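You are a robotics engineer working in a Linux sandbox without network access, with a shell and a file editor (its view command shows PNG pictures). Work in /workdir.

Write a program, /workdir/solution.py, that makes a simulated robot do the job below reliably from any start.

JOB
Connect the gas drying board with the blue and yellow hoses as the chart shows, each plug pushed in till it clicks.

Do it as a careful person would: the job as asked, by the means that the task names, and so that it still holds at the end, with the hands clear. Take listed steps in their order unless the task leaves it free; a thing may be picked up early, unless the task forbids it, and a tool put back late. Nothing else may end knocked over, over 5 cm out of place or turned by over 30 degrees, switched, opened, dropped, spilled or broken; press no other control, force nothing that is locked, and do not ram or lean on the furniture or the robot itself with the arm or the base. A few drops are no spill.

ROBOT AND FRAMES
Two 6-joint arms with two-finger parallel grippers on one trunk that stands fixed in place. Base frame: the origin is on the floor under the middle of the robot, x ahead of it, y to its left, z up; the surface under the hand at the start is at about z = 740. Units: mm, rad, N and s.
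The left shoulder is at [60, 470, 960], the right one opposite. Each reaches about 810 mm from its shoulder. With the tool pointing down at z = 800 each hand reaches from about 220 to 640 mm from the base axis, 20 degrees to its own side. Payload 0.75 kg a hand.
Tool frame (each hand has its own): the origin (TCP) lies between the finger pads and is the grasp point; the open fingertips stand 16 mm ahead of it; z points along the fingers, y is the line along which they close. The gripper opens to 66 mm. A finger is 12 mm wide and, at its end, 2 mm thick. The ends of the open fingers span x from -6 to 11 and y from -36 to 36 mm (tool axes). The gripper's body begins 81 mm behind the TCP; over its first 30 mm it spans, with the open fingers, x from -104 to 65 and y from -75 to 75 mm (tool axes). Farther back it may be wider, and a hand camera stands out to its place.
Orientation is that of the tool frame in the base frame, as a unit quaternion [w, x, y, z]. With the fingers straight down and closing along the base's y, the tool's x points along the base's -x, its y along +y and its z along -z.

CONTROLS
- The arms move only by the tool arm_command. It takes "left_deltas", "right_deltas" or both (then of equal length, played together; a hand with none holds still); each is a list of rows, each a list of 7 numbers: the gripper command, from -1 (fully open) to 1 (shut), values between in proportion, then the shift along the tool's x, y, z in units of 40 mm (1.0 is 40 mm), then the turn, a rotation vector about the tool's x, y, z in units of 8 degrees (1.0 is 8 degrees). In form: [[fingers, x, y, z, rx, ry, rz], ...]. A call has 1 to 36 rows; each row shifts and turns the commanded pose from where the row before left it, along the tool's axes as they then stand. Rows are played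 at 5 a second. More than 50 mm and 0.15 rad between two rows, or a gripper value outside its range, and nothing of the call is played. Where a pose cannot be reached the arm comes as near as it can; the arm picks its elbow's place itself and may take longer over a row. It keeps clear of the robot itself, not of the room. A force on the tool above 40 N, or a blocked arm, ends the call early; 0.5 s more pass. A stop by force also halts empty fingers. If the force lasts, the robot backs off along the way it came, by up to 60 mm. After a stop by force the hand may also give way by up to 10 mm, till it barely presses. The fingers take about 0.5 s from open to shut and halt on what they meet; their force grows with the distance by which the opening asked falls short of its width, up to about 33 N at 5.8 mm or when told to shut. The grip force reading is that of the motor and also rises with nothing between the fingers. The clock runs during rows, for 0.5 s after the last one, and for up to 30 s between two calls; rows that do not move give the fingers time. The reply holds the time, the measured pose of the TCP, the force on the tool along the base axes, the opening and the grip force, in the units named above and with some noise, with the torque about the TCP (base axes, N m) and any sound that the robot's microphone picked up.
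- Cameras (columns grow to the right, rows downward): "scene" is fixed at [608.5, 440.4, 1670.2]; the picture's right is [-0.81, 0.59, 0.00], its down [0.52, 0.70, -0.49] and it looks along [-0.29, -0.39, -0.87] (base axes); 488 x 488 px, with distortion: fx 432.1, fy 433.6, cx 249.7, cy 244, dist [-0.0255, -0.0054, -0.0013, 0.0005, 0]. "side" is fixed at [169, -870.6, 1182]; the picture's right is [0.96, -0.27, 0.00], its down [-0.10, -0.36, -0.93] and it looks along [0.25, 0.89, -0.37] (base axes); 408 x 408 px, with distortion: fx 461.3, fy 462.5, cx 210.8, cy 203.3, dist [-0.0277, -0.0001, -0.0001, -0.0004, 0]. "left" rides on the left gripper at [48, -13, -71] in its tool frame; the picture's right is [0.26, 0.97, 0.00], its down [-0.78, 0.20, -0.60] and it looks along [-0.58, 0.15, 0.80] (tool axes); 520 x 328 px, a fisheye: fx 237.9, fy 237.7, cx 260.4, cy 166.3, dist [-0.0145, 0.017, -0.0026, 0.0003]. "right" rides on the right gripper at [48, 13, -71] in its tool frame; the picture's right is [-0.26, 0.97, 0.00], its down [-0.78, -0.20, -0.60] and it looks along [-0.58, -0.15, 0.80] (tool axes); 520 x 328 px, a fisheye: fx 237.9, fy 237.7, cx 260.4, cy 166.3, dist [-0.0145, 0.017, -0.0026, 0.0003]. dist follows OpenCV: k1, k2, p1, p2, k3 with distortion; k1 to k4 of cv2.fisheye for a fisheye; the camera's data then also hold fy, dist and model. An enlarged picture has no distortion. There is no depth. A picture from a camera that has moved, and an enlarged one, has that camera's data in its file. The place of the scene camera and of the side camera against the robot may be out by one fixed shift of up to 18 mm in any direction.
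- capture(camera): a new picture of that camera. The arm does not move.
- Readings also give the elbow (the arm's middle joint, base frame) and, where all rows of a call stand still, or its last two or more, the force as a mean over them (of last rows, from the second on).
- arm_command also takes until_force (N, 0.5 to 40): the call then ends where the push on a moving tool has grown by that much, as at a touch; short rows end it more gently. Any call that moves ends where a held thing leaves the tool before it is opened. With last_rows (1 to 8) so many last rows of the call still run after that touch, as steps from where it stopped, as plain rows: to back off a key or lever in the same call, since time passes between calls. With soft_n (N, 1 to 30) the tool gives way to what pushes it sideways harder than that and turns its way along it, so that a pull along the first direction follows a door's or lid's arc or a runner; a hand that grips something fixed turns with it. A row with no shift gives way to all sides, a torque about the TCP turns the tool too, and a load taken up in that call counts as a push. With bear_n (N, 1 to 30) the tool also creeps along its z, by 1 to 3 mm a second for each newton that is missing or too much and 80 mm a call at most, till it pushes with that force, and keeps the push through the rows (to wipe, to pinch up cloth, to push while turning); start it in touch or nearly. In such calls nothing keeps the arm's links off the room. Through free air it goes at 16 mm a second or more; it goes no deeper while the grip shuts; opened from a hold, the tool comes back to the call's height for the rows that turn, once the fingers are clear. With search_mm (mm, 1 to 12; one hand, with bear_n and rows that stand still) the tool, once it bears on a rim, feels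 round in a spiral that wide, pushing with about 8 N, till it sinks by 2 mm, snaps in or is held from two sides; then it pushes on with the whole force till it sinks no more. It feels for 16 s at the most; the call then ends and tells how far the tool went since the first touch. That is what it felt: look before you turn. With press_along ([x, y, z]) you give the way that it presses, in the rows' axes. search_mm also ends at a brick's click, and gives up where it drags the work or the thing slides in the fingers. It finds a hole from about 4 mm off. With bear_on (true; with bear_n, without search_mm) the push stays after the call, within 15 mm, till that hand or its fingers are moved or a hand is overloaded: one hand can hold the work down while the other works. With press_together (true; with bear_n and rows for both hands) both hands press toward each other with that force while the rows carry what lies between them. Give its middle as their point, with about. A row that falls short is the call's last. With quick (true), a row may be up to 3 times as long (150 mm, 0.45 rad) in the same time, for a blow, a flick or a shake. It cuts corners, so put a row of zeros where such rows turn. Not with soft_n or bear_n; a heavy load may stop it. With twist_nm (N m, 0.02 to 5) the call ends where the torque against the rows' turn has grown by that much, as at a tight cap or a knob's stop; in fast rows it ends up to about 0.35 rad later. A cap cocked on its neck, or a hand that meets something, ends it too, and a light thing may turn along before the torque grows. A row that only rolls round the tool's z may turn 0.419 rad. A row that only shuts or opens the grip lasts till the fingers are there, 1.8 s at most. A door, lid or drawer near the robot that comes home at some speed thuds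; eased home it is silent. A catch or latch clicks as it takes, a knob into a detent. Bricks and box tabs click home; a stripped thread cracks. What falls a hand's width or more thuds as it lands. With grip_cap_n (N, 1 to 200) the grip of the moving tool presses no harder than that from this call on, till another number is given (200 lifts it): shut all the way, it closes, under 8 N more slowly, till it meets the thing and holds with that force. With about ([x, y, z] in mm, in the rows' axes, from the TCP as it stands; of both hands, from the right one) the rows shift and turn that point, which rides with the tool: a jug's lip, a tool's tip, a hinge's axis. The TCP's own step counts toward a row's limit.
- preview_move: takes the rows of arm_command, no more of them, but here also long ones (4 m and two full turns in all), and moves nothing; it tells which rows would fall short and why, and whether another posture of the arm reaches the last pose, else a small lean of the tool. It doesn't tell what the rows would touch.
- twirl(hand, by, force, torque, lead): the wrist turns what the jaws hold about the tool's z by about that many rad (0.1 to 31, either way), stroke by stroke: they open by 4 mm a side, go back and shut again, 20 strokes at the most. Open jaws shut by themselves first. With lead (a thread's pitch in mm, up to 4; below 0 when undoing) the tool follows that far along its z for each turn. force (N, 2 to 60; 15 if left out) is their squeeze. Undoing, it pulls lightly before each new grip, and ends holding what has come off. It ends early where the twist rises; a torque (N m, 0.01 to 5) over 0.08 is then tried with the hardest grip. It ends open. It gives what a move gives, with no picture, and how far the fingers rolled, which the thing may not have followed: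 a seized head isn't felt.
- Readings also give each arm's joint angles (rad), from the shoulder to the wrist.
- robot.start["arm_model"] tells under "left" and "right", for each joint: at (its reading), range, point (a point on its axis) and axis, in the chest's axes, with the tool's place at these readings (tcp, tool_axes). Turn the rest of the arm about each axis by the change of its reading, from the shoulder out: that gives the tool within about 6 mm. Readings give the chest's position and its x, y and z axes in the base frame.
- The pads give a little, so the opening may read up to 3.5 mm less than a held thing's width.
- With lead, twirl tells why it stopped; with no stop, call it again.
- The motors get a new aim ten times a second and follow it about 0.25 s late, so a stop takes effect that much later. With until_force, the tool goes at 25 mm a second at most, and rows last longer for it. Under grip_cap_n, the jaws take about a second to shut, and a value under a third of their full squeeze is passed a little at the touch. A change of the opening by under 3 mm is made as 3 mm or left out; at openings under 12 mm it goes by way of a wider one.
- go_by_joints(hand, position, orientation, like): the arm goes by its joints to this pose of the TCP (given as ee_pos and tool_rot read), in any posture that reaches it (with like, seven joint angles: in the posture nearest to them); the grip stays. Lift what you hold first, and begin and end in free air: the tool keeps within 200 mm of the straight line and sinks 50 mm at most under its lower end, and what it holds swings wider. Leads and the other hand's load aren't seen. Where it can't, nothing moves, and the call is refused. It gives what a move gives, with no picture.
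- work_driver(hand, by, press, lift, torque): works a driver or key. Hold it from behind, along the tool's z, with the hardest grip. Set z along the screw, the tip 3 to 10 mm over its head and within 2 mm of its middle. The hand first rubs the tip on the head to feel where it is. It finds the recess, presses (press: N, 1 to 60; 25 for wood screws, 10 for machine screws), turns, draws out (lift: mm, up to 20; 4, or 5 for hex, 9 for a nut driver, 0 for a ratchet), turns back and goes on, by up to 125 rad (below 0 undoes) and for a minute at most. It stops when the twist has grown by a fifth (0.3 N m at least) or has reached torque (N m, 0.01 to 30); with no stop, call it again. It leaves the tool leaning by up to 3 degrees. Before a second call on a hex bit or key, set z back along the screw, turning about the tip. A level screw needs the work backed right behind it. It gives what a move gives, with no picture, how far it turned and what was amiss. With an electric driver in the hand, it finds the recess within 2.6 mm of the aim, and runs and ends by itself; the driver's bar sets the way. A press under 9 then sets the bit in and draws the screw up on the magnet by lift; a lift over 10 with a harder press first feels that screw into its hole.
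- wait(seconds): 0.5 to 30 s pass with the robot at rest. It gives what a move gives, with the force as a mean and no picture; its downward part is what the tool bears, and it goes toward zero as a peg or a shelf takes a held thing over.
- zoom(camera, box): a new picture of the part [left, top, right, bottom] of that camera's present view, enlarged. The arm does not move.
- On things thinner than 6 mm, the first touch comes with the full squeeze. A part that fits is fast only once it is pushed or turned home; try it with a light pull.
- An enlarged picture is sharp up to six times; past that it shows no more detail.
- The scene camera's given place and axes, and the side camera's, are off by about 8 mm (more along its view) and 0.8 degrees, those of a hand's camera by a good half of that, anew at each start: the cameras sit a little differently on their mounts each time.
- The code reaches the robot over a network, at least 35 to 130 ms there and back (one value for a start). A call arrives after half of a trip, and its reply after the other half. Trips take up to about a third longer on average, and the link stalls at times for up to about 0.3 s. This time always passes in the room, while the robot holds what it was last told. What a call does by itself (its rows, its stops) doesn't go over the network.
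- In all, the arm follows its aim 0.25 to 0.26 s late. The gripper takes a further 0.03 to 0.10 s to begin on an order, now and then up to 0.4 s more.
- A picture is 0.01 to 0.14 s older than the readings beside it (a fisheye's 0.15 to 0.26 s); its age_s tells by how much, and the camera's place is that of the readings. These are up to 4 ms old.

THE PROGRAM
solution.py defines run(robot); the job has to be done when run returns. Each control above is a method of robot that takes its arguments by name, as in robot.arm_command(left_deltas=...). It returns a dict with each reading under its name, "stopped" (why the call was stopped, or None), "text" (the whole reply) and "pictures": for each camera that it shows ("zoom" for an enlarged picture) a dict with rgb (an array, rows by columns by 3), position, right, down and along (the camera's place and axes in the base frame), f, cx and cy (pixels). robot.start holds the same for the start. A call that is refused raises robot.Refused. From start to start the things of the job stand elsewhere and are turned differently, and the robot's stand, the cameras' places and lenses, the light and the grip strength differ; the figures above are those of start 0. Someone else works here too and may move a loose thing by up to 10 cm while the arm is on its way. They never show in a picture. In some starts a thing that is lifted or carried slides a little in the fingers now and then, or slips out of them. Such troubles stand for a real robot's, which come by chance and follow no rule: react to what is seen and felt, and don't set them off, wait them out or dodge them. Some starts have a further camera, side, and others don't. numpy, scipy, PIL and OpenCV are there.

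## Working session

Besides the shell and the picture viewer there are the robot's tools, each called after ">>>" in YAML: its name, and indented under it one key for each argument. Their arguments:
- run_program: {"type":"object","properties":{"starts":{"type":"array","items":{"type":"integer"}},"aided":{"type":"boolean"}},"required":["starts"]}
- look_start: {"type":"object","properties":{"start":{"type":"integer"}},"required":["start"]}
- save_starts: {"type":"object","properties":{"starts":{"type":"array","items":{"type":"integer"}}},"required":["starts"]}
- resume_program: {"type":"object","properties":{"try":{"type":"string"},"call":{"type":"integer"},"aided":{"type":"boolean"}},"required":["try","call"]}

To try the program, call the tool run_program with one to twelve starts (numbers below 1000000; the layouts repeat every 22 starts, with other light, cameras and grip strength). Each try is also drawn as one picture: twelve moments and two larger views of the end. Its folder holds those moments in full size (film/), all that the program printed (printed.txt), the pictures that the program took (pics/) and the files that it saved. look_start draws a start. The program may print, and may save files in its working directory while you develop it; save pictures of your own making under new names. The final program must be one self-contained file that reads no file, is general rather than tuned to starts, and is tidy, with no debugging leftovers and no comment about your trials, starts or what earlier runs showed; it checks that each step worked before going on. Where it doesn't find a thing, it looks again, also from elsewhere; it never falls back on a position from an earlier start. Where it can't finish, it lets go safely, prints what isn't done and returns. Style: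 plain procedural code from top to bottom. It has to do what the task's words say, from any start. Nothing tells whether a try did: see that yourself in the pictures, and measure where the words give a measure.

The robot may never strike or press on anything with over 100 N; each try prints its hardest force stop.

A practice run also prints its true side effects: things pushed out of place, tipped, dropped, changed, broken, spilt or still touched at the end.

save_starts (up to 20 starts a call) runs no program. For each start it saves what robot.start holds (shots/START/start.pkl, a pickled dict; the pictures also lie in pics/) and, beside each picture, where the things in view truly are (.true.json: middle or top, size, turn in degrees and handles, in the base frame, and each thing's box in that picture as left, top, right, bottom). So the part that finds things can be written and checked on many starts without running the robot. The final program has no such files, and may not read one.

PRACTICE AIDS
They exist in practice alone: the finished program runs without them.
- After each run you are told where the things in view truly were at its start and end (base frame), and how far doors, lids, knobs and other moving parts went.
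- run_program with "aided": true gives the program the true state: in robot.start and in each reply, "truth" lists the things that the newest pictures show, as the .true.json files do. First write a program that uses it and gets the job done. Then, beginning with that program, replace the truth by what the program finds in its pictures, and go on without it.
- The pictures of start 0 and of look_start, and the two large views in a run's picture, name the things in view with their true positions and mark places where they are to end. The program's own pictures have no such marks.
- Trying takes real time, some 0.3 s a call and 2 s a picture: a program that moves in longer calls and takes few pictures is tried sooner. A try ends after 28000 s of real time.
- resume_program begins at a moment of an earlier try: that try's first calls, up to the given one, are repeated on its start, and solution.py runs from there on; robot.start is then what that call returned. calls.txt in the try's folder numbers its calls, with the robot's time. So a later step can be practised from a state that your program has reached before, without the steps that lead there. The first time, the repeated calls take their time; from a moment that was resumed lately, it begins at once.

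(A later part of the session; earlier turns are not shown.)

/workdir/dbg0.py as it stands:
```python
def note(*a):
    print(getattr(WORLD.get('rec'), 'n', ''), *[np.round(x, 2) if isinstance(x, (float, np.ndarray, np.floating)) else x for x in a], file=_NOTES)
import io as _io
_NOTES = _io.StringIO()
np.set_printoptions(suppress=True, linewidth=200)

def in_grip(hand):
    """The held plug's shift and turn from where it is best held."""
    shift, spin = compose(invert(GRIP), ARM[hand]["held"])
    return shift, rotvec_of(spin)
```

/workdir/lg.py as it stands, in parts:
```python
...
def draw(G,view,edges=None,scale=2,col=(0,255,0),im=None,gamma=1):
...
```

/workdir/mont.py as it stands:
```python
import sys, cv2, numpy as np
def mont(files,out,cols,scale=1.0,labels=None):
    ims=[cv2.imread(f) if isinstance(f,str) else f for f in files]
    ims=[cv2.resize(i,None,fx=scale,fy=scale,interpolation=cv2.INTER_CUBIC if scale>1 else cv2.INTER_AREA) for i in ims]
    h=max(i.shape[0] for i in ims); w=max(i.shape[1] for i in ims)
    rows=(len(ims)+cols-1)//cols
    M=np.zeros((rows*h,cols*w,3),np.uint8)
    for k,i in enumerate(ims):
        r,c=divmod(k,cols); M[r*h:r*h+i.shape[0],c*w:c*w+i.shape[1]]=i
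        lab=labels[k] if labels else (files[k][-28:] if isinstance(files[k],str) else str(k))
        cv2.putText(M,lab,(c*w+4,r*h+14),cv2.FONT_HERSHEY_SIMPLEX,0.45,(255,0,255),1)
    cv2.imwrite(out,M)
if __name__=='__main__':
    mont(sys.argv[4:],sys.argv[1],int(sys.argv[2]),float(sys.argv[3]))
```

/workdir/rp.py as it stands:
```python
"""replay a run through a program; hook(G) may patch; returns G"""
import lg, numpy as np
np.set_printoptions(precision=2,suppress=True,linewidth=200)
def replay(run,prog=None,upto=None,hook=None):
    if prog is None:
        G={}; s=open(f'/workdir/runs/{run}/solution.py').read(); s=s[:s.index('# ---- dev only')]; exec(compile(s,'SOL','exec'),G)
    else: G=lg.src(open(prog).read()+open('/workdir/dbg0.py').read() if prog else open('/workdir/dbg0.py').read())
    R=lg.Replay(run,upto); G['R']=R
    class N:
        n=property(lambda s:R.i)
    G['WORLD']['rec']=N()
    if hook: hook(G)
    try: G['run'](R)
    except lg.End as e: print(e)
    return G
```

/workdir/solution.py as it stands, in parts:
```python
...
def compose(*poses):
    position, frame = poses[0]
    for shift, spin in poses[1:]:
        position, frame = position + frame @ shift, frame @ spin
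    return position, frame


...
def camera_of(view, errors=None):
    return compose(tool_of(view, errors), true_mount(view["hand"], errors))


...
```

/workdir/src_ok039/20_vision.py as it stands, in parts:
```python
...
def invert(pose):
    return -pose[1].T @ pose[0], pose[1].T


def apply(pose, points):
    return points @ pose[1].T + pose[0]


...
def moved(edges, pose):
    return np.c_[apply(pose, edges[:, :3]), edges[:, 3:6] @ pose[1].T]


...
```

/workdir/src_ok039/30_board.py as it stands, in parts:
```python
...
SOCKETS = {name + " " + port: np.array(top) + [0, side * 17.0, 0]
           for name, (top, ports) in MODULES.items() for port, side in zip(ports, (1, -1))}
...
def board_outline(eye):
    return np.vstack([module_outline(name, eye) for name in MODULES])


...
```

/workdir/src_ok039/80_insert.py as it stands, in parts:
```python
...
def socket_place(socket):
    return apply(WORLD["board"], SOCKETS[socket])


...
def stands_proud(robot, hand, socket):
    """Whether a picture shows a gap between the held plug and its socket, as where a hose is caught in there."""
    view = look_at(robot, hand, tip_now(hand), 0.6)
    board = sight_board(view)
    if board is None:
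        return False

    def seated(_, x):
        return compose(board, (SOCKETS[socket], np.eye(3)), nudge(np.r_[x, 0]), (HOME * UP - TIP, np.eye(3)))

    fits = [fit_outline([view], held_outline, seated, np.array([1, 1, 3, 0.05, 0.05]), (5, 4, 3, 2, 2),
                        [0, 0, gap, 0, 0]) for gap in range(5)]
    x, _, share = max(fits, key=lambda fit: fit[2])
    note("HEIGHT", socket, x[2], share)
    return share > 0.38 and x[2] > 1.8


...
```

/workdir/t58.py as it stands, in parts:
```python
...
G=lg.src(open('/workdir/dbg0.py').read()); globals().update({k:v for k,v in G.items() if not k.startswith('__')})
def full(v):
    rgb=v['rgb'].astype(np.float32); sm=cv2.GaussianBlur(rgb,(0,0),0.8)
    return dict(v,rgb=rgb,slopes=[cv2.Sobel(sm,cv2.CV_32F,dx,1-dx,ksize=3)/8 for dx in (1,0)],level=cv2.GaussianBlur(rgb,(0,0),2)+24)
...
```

View /workdir/v/b.png

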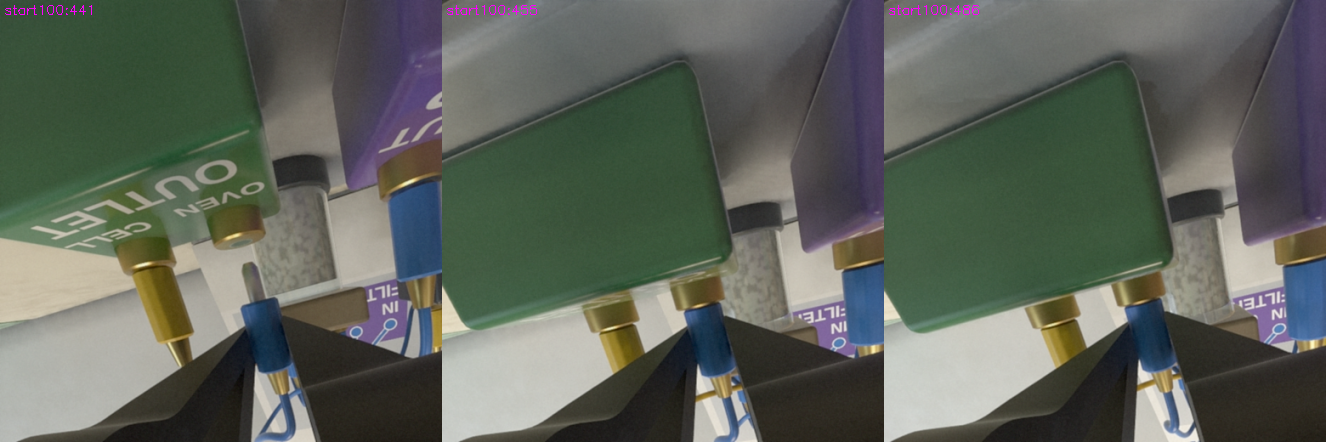

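View /workdir/v/a.png

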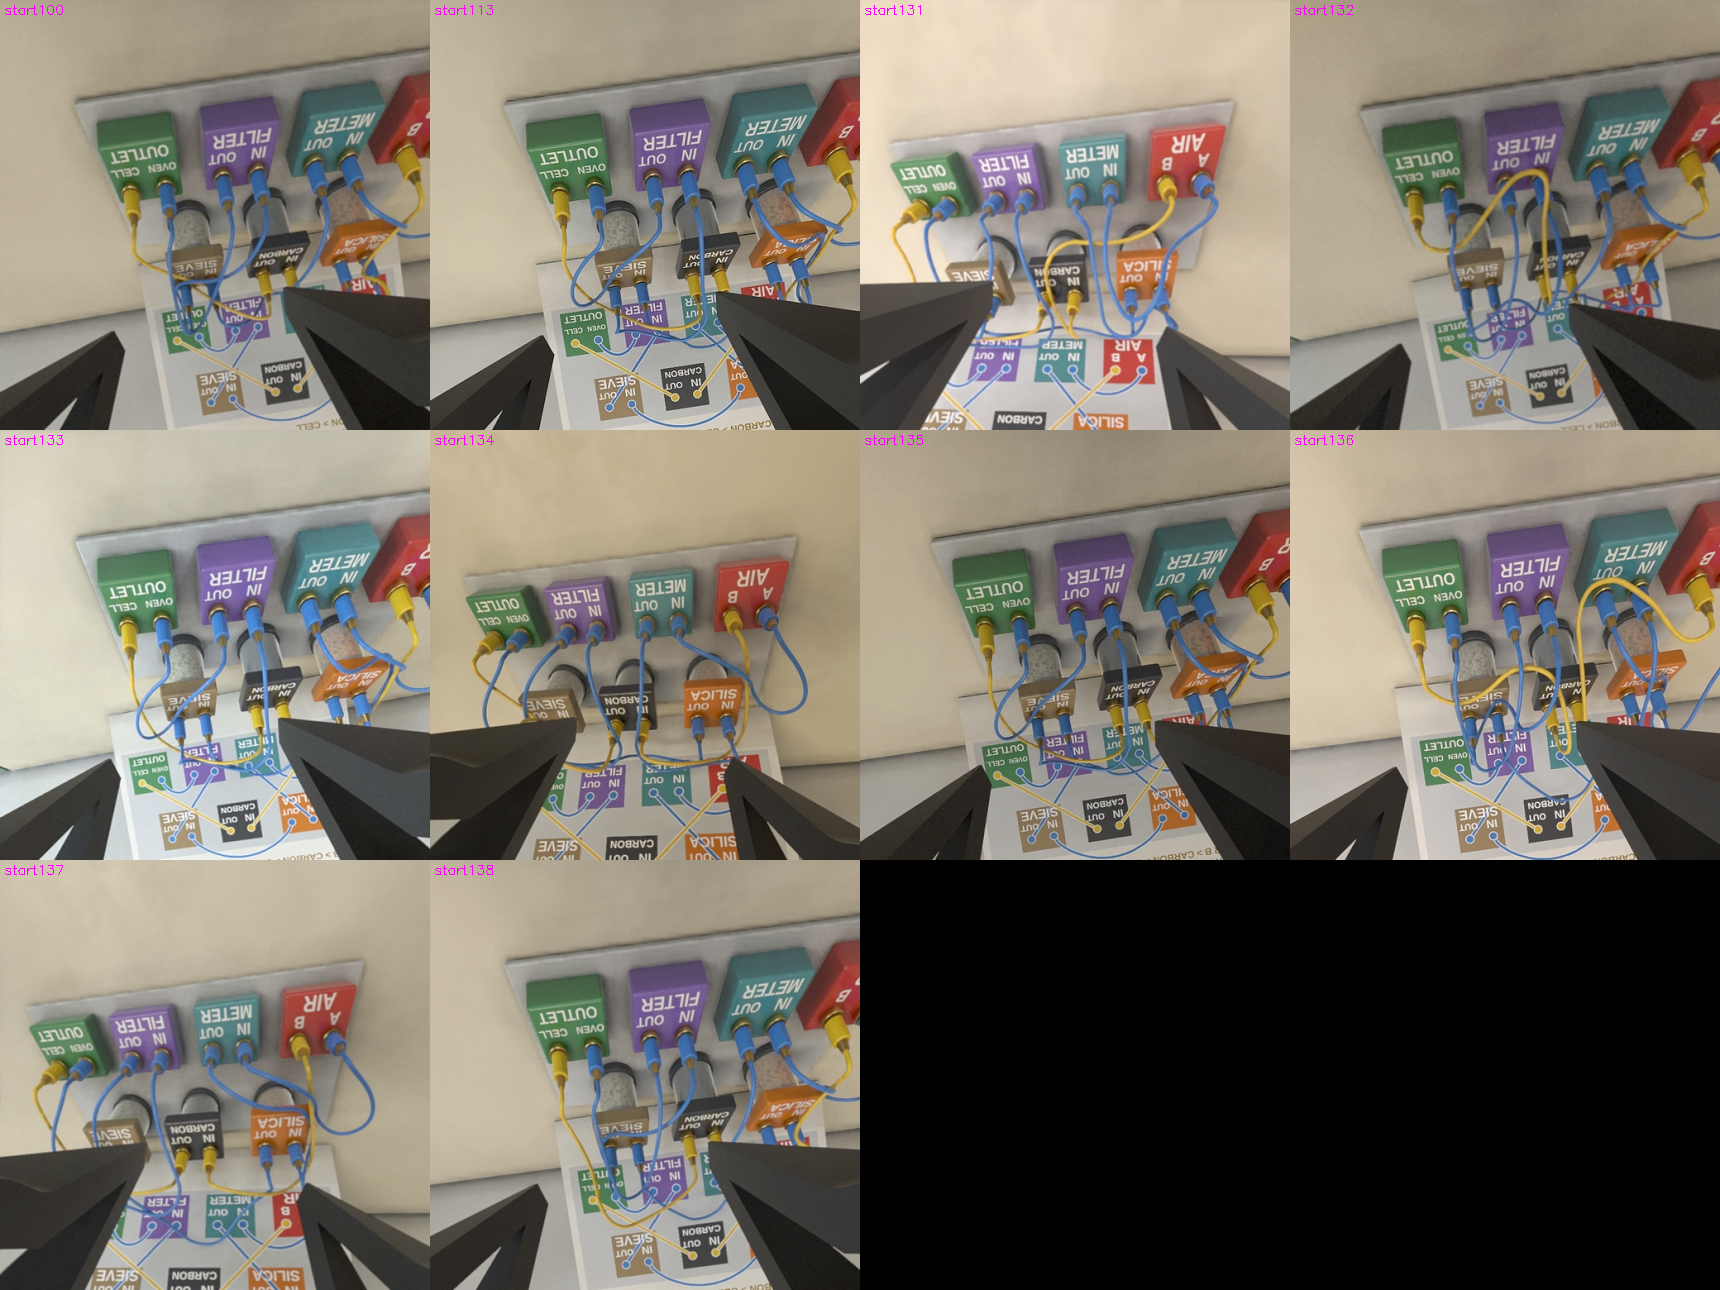

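```bash
cd /workdir; cat > t64.py <<'EOF'
"""dump what stands_proud saw (new version)"""
import rp,numpy as np,sys,pickle,copy
run=sys.argv[1]; out=[]
def hook(G):
    sp=G['stands_proud']; sb=G['sight_board']; last={}
    def n(*a):
        if a and a[0]=='HEIGHT': last['h']=a[2]
    G['note']=n
    def f(view):
        last['world']=G['compose'](G['invert'](G['camera_of'](view)),G['WORLD']['board'])
        b=sb(view); last['view']=view; last['board']=b; return b
    G['sight_board']=f
    def g(robot,hand,socket):
        last.clear(); r=sp(robot,hand,socket); v=last['view']
        out.append(dict(run=run,call=G['R'].i,hand=hand,socket=socket,h=last.get('h'),board=last['board'],before=last['world'],
            world=G['compose'](G['invert'](G['camera_of'](v)),G['WORLD']['board']),
            held=G['compose'](G['invert'](G['true_mount'](hand)),G['ARM'][hand]['held']),
            view={k:(v[k].astype(np.uint8) if k=='rgb' else v[k]) for k in ('rgb','focal','centre','fisheye')}))
        return r
    G['stands_proud']=g
try: rp.replay(run,hook=hook)
finally: pickle.dump(out,open(f'v/proud_{run}.pkl','wb'))
print(run,len(out))
EOF
ls runs | grep 039_ | OMP_NUM_THREADS=1 OPENBLAS_NUM_THREADS=1 timeout 570 xargs -P2 -n1 python t64.py 2>&1 | xargs
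cat > t65.py <<'EOF'
from t58 import *
from mont import mont
out=[];ims=[]
for d in D:
    if d['board'] is None: continue
    S=SOCKETS[d['socket']]
    off=apply(invert(d['world']),apply(d['board'],S))-S
    out.append(off)
    if abs(off[2])>1.5: 
        print(d['run'],d['call'],d['socket'],off,d['h'])
        v=full(d['view']); im=lg.draw(G,v,moved(board_outline(invert(d['board'])[0]),d['board']),scale=1,gamma=.7)
        ims.append(lg.draw(G,v,moved(board_outline(invert(d['world'])[0]),d['world']),scale=1,im=im,col=(0,0,255)))
print(np.percentile(out,[1,10,50,90,99],axis=0),len(out)); mont(ims[-3:],'v/a.png',3,1,['a','b','c'])
EOF
python t65.py
```

```text
039_start113 14 039_start100 15 039_start132 14 039_start131 14 039_start134 14 039_start133 14 039_start136 14 039_start135 14 039_start137 14 039_start138 14
039_start100 455 OUTLET OVEN [-2.46 -0.39 -4.54] 4.007576051107548
[[-2.35 -0.97 -0.74]
 [-0.35 -0.33 -0.28]
 [-0.    0.02  0.08]
 [ 0.45  0.36  0.5 ]
 [ 2.49  1.18  0.79]] 328
```

View /workdir/v/a.png

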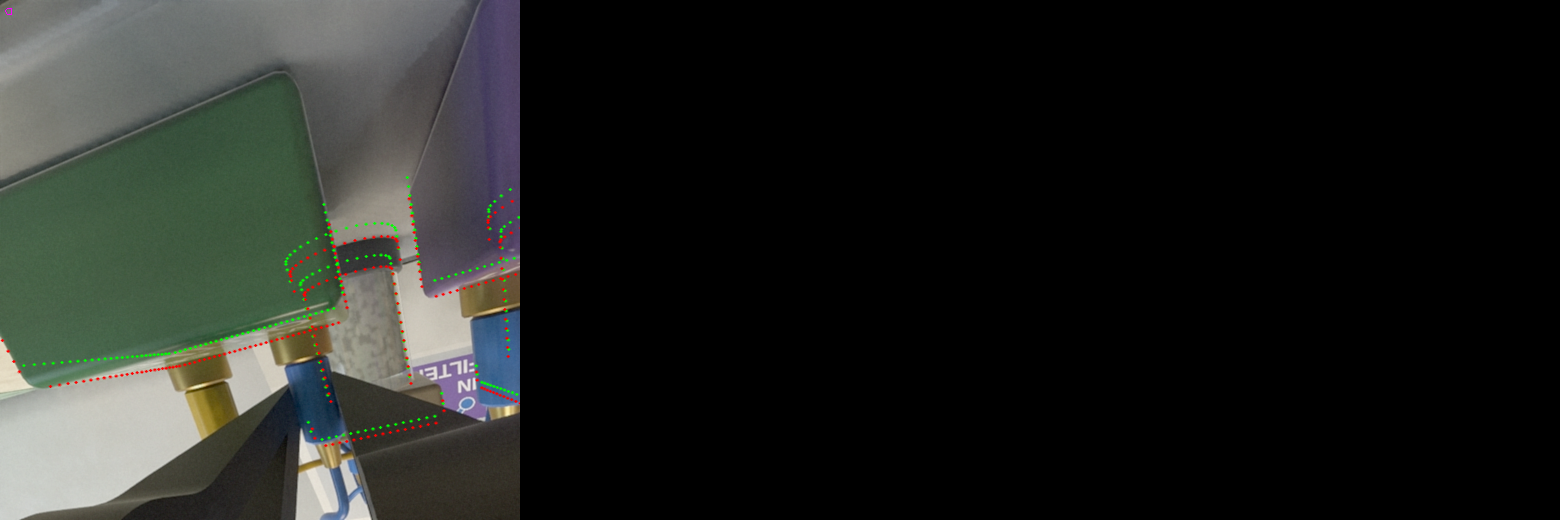

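```bash
cd /workdir; python - <<'EOF'
def sub(f,a,b):
    s=open(f).read(); assert s.count(a)==1,(f,a,s.count(a)); open(f,'w').write(s.replace(a,b))
sub('src/80_insert.py','''    if board is None:
        return False

    def seated''','''    if board is None or abs(apply(compose(camera_of(view), board), SOCKETS[socket])[2] - socket_place(socket)[2]) > 1.2:
        return False

    def seated''')
EOF
python final.py; grep -n "#" solution.py | cut -c1-140; python -m pyflakes solution.py 2>&1 | head; grep -n "print(\|open(\|import " solution.py
```

```text
unused ['run'] dups set()
unused in plug_scores {'row'}
1840 lines
28:# ---------------------------------------------------------------- geometry
67:# ---------------------------------------------------------------- kinematics
146:# What the readings don't tell: each joint's zero, its sag under gravity, and the camera's seat.
148:# The hand's centre of mass, from the wrist, in tool axes.
210:# ---------------------------------------------------------------- motion
226:# A joint follows its command by about this angle, so on turning back it first sticks for twice as much.
365:# A force against the tool's way that is more than the joints' friction.
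399:# ---------------------------------------------------------------- pictures
496:# ---------------------------------------------------------------- fitting outlines to pictures
627:# ---------------------------------------------------------------- the board
629:# Board axes: x toward the chart, y to the left, z up from the table, origin between the front sockets.
734:# ---------------------------------------------------------------- calibrating the arms on the board
800:    # Each plug, with its hose, hides some of the outline.
809:# ---------------------------------------------------------------- plugs
811:# Plug axes: origin in the middle of the coloured body, z from the nose toward the hose.
817:# Places along and across a plug, and how much its colour there speaks for it.
923:# ---------------------------------------------------------------- keeping clear
925:# Balls (x, y, z, radius) that fill the gripper, in tool axes.
931:# The robot's own stand takes up the room behind this x and under this z.
1017:# ---------------------------------------------------------------- the survey
1103:# ---------------------------------------------------------------- taking plugs
1105:# A held plug points 55 degrees from the fingers toward the camera, which then sees its nose.
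1182:    # Where the hand leans, its lower finger meets the table sooner.
1216:    # Where a hose hides part of the plug, only a clearly better fit shows that it has slid.
1251:        # On a kinked hose the plug also leans toward the camera or away from it.
1322:# ---------------------------------------------------------------- plugging in
1373:# Heights of a plug's tip over its socket's rim.
1498:    # Lifted high, the hose comes to lie anew.
1504:# ---------------------------------------------------------------- hoses that have fallen
1506:# Where a plug that is only to be moved lies between the fingers, and points on their backs when they are half open.
1590:# ---------------------------------------------------------------- the job
1592:# The chart's hoses, those at the back and in the middle first.
1785:                # The plug may sit badly in the fingers, so it is let go and taken afresh.
1819:    # No empty socket is left for passing the last hose from hand to hand, so both hands have to reach it well.
python3.13: No module named pyflakes
6:import contextlib
7:import itertools
9:import cv2
10:import numpy as np
11:from scipy import ndimage
12:from scipy.optimize import least_squares, nnls
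13:from scipy.spatial.transform import Rotation
1060:    print("The board was not found.")
1840:        print(f"Not done: the {colour} hose from {sockets[0]} to {sockets[1]}.")
```

```bash
cd /workdir; sed -n '/^# -* the job/,$p' solution.py | sed -n '1,70p;175,262p'
```

```text
# ---------------------------------------------------------------- the job

# The chart's hoses, those at the back and in the middle first.
CHART = [
    ("blue", "SILICA OUT", "SIEVE IN"),
    ("yellow", "CARBON OUT", "OUTLET CELL"),
    ("yellow", "AIR B", "CARBON IN"),
    ("blue", "METER OUT", "SILICA IN"),
    ("blue", "AIR A", "METER IN"),
    ("blue", "SIEVE OUT", "FILTER IN"),
    ("blue", "FILTER OUT", "OUTLET OVEN"),
]
TOO_HARD = 1.7


def effort(hand, socket):
    """How hard it is for a hand to fill a socket."""
    ways = socket_approaches(hand, socket)
    return ways[0][0] if ways else 9.0


def first_move(sockets):
    """The hand that plugs in first where both hold the hose, and its socket."""
    own = dict(zip(HANDS, sorted(sockets, key=lambda socket: -SOCKETS[socket][1])))
    for hand in HANDS:
        if effort(hand, own[hand]) > TOO_HARD:
            return OTHER[hand], own[hand]
    lower = min(HANDS, key=lambda hand: pose_now(hand)[0][2])
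    return lower, own[lower]


def fetch_hose(robot, colour, sockets):
    """Take a hose of this colour from the table by one of its plugs; tells whether one was found."""
    near = "left" if sum(SOCKETS[socket][1] for socket in sockets) >= 0 else "right"
    awkward = []
    for (ahead, aside), hand in itertools.product(((40, 320), (-70, 280), (150, 300), (40, 450)), (near, OTHER[near])):
        park(robot, OTHER[hand])
        lying, choices = look_over_hoses(robot, hand, ahead, aside), []
        for plug in (plug for its_colour, plug in lying if its_colour == colour):
            grasps, step = table_grasps(hand, plug), side_step(plug, [other for _, other in lying])
            if grasps:
                cost = grasps[0][0] + abs(plug[0][0] - 450) / 1000 + np.linalg.norm(step) / 20 + misses_at(plug)
                choices.append((cost, plug, step))
            else:
                awkward.append(plug)
        if choices:
            _, plug, step = min(choices, key=lambda choice: choice[0])
            if not pick_up(robot, hand, plug, colour, step):
                WORLD["missed"].append(plug[0])
            return True
    return move_hose(robot, awkward, 0) or clear_board(robot, colour)


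def held_high(hand, place, azimuth):
    """Joint angles that have the held plug upright at or near a place, and from about this azimuth."""
    return reach(hand, *upright(ARM[hand]["held"], place + TIP, easy_azimuth(hand, place, azimuth)))


def take_other_end(robot, holder, colour, variant):
    """Hold a hose up so that its other plug hangs between the arms, and take that; tells whether it was taken.

    A variant of -1 or 1 lifts it to one side and turns it, for a hose that catches or a plug that hangs badly.
    """
    catcher, board = OTHER[holder], WORLD["board"][0]
    inward = -SIDE[holder] * (45 + 20 * variant) * DEG
    park(robot, catcher)
    position, frame = pose_now(holder)
    middle = np.array([np.clip(board[0] - 20, 340, 455), board[1] / 2 + SIDE[holder] * 20, TABLE_Z + 485])
    over = position - 60 * unit(frame[:, 2] * [1, 1, 0]) * off_the_board(position)
    over = np.array([np.clip(over[0], board[0] - 10, board[0] + 40), over[1] + 70 * variant, TABLE_Z + 390])
            WORLD["standing"] = None
        elif not holders and len(empty) == 1:
            seated = next(socket for socket in sockets if socket not in empty)
            if take_out(robot, min(HANDS, key=lambda hand: effort(hand, seated)), seated, HOME):
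                WORLD["plugged"].remove(seated)
        elif not holders and lifted:
            clear_board(robot, colour)
        elif not holders:
            if not fetch_hose(robot, colour, sockets):
                break
        elif len(holders) < len(empty):
            if not take_other_end(robot, holders[0], colour, (0, -1, 1)[hoists % 3]):
                hoists += 1
                if hoists % 3 == 0:
                    let_go(robot, False)
        else:
            hand, socket = first_move(empty) if len(holders) == 2 else (holders[0], empty[0])
            in_reach = len(holders) == 2 or effort(hand, socket) <= TOO_HARD
            worked = fill(robot, hand, socket) if in_reach else hand_over(robot, hand, sockets)
            failures = 0 if worked else failures + 1
            if failures == 5:
                # The plug may sit badly in the fingers, so it is let go and taken afresh.
                draw_back(robot, hand)
                failures = 0
        lifted = bool(holders)
    let_go(robot, any(socket in WORLD["plugged"] for socket in sockets))
    return all(socket in WORLD["plugged"] for socket in sockets)


def undone():
    """The chart's hoses that are not yet in at both ends."""
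    return [(colour, sockets) for colour, *sockets in CHART if not set(sockets) <= set(WORLD["plugged"])]


def colour_over(view, board, socket, colour):
    """The share of a seated plug's body that shows this colour; board is the board's pose in the camera."""
    middle, axis = apply(board, SOCKETS[socket] + HOME * UP - TIP), board[1][:, 2]
    spots = 0.8 * PLUG_PATTERN[:15]
    pixels = project(view, middle + spots[:, :1] * axis + spots[:, 1:2] * unit(np.cross(axis, middle)))
    return sample(colour_map(view["rgb"], colour), pixels[None]).mean()


def inspect(robot):
    """Look at the board, and count a socket as empty again where no picture shows its plug."""
    sights = look_over_board(robot)
    for colour, *sockets in CHART:
        for socket in set(sockets) & set(WORLD["plugged"]):
            shares = [colour_over(view, board, socket, colour) for view, board in sights]
            if len(shares) > 2 and max(shares) < 0.4:
                WORLD["plugged"].remove(socket)


def connect_all(robot):
    """Go through the hoses that are not yet in, and inspect the board; tells whether its place is still known."""
    hoses = undone()
    # No empty socket is left for passing the last hose from hand to hand, so both hands have to reach it well.
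    if effort("left", "FILTER OUT") > effort("right", "METER IN"):
        hoses.sort(key=lambda hose: "METER IN" in hose[1])
    for colour, sockets in hoses:
        if not connect(robot, colour, sockets) and not survey(robot):
            return False
    inspect(robot)
    return True


def run(robot):
    WORLD.update(plugged=[], missed=[], redone=[], standing=None, clicks=0, stops=0, unseen=0)
    read_arms(robot)
    for hand in HANDS:
        reset_command(robot, hand, ARM[hand]["read"])
    board_known = survey(robot)
    for _ in range(3):
        if board_known and undone():
            board_known = connect_all(robot)
    let_go(robot, False)
    for colour, sockets in undone():
        print(f"Not done: the {colour} hose from {sockets[0]} to {sockets[1]}.")
```

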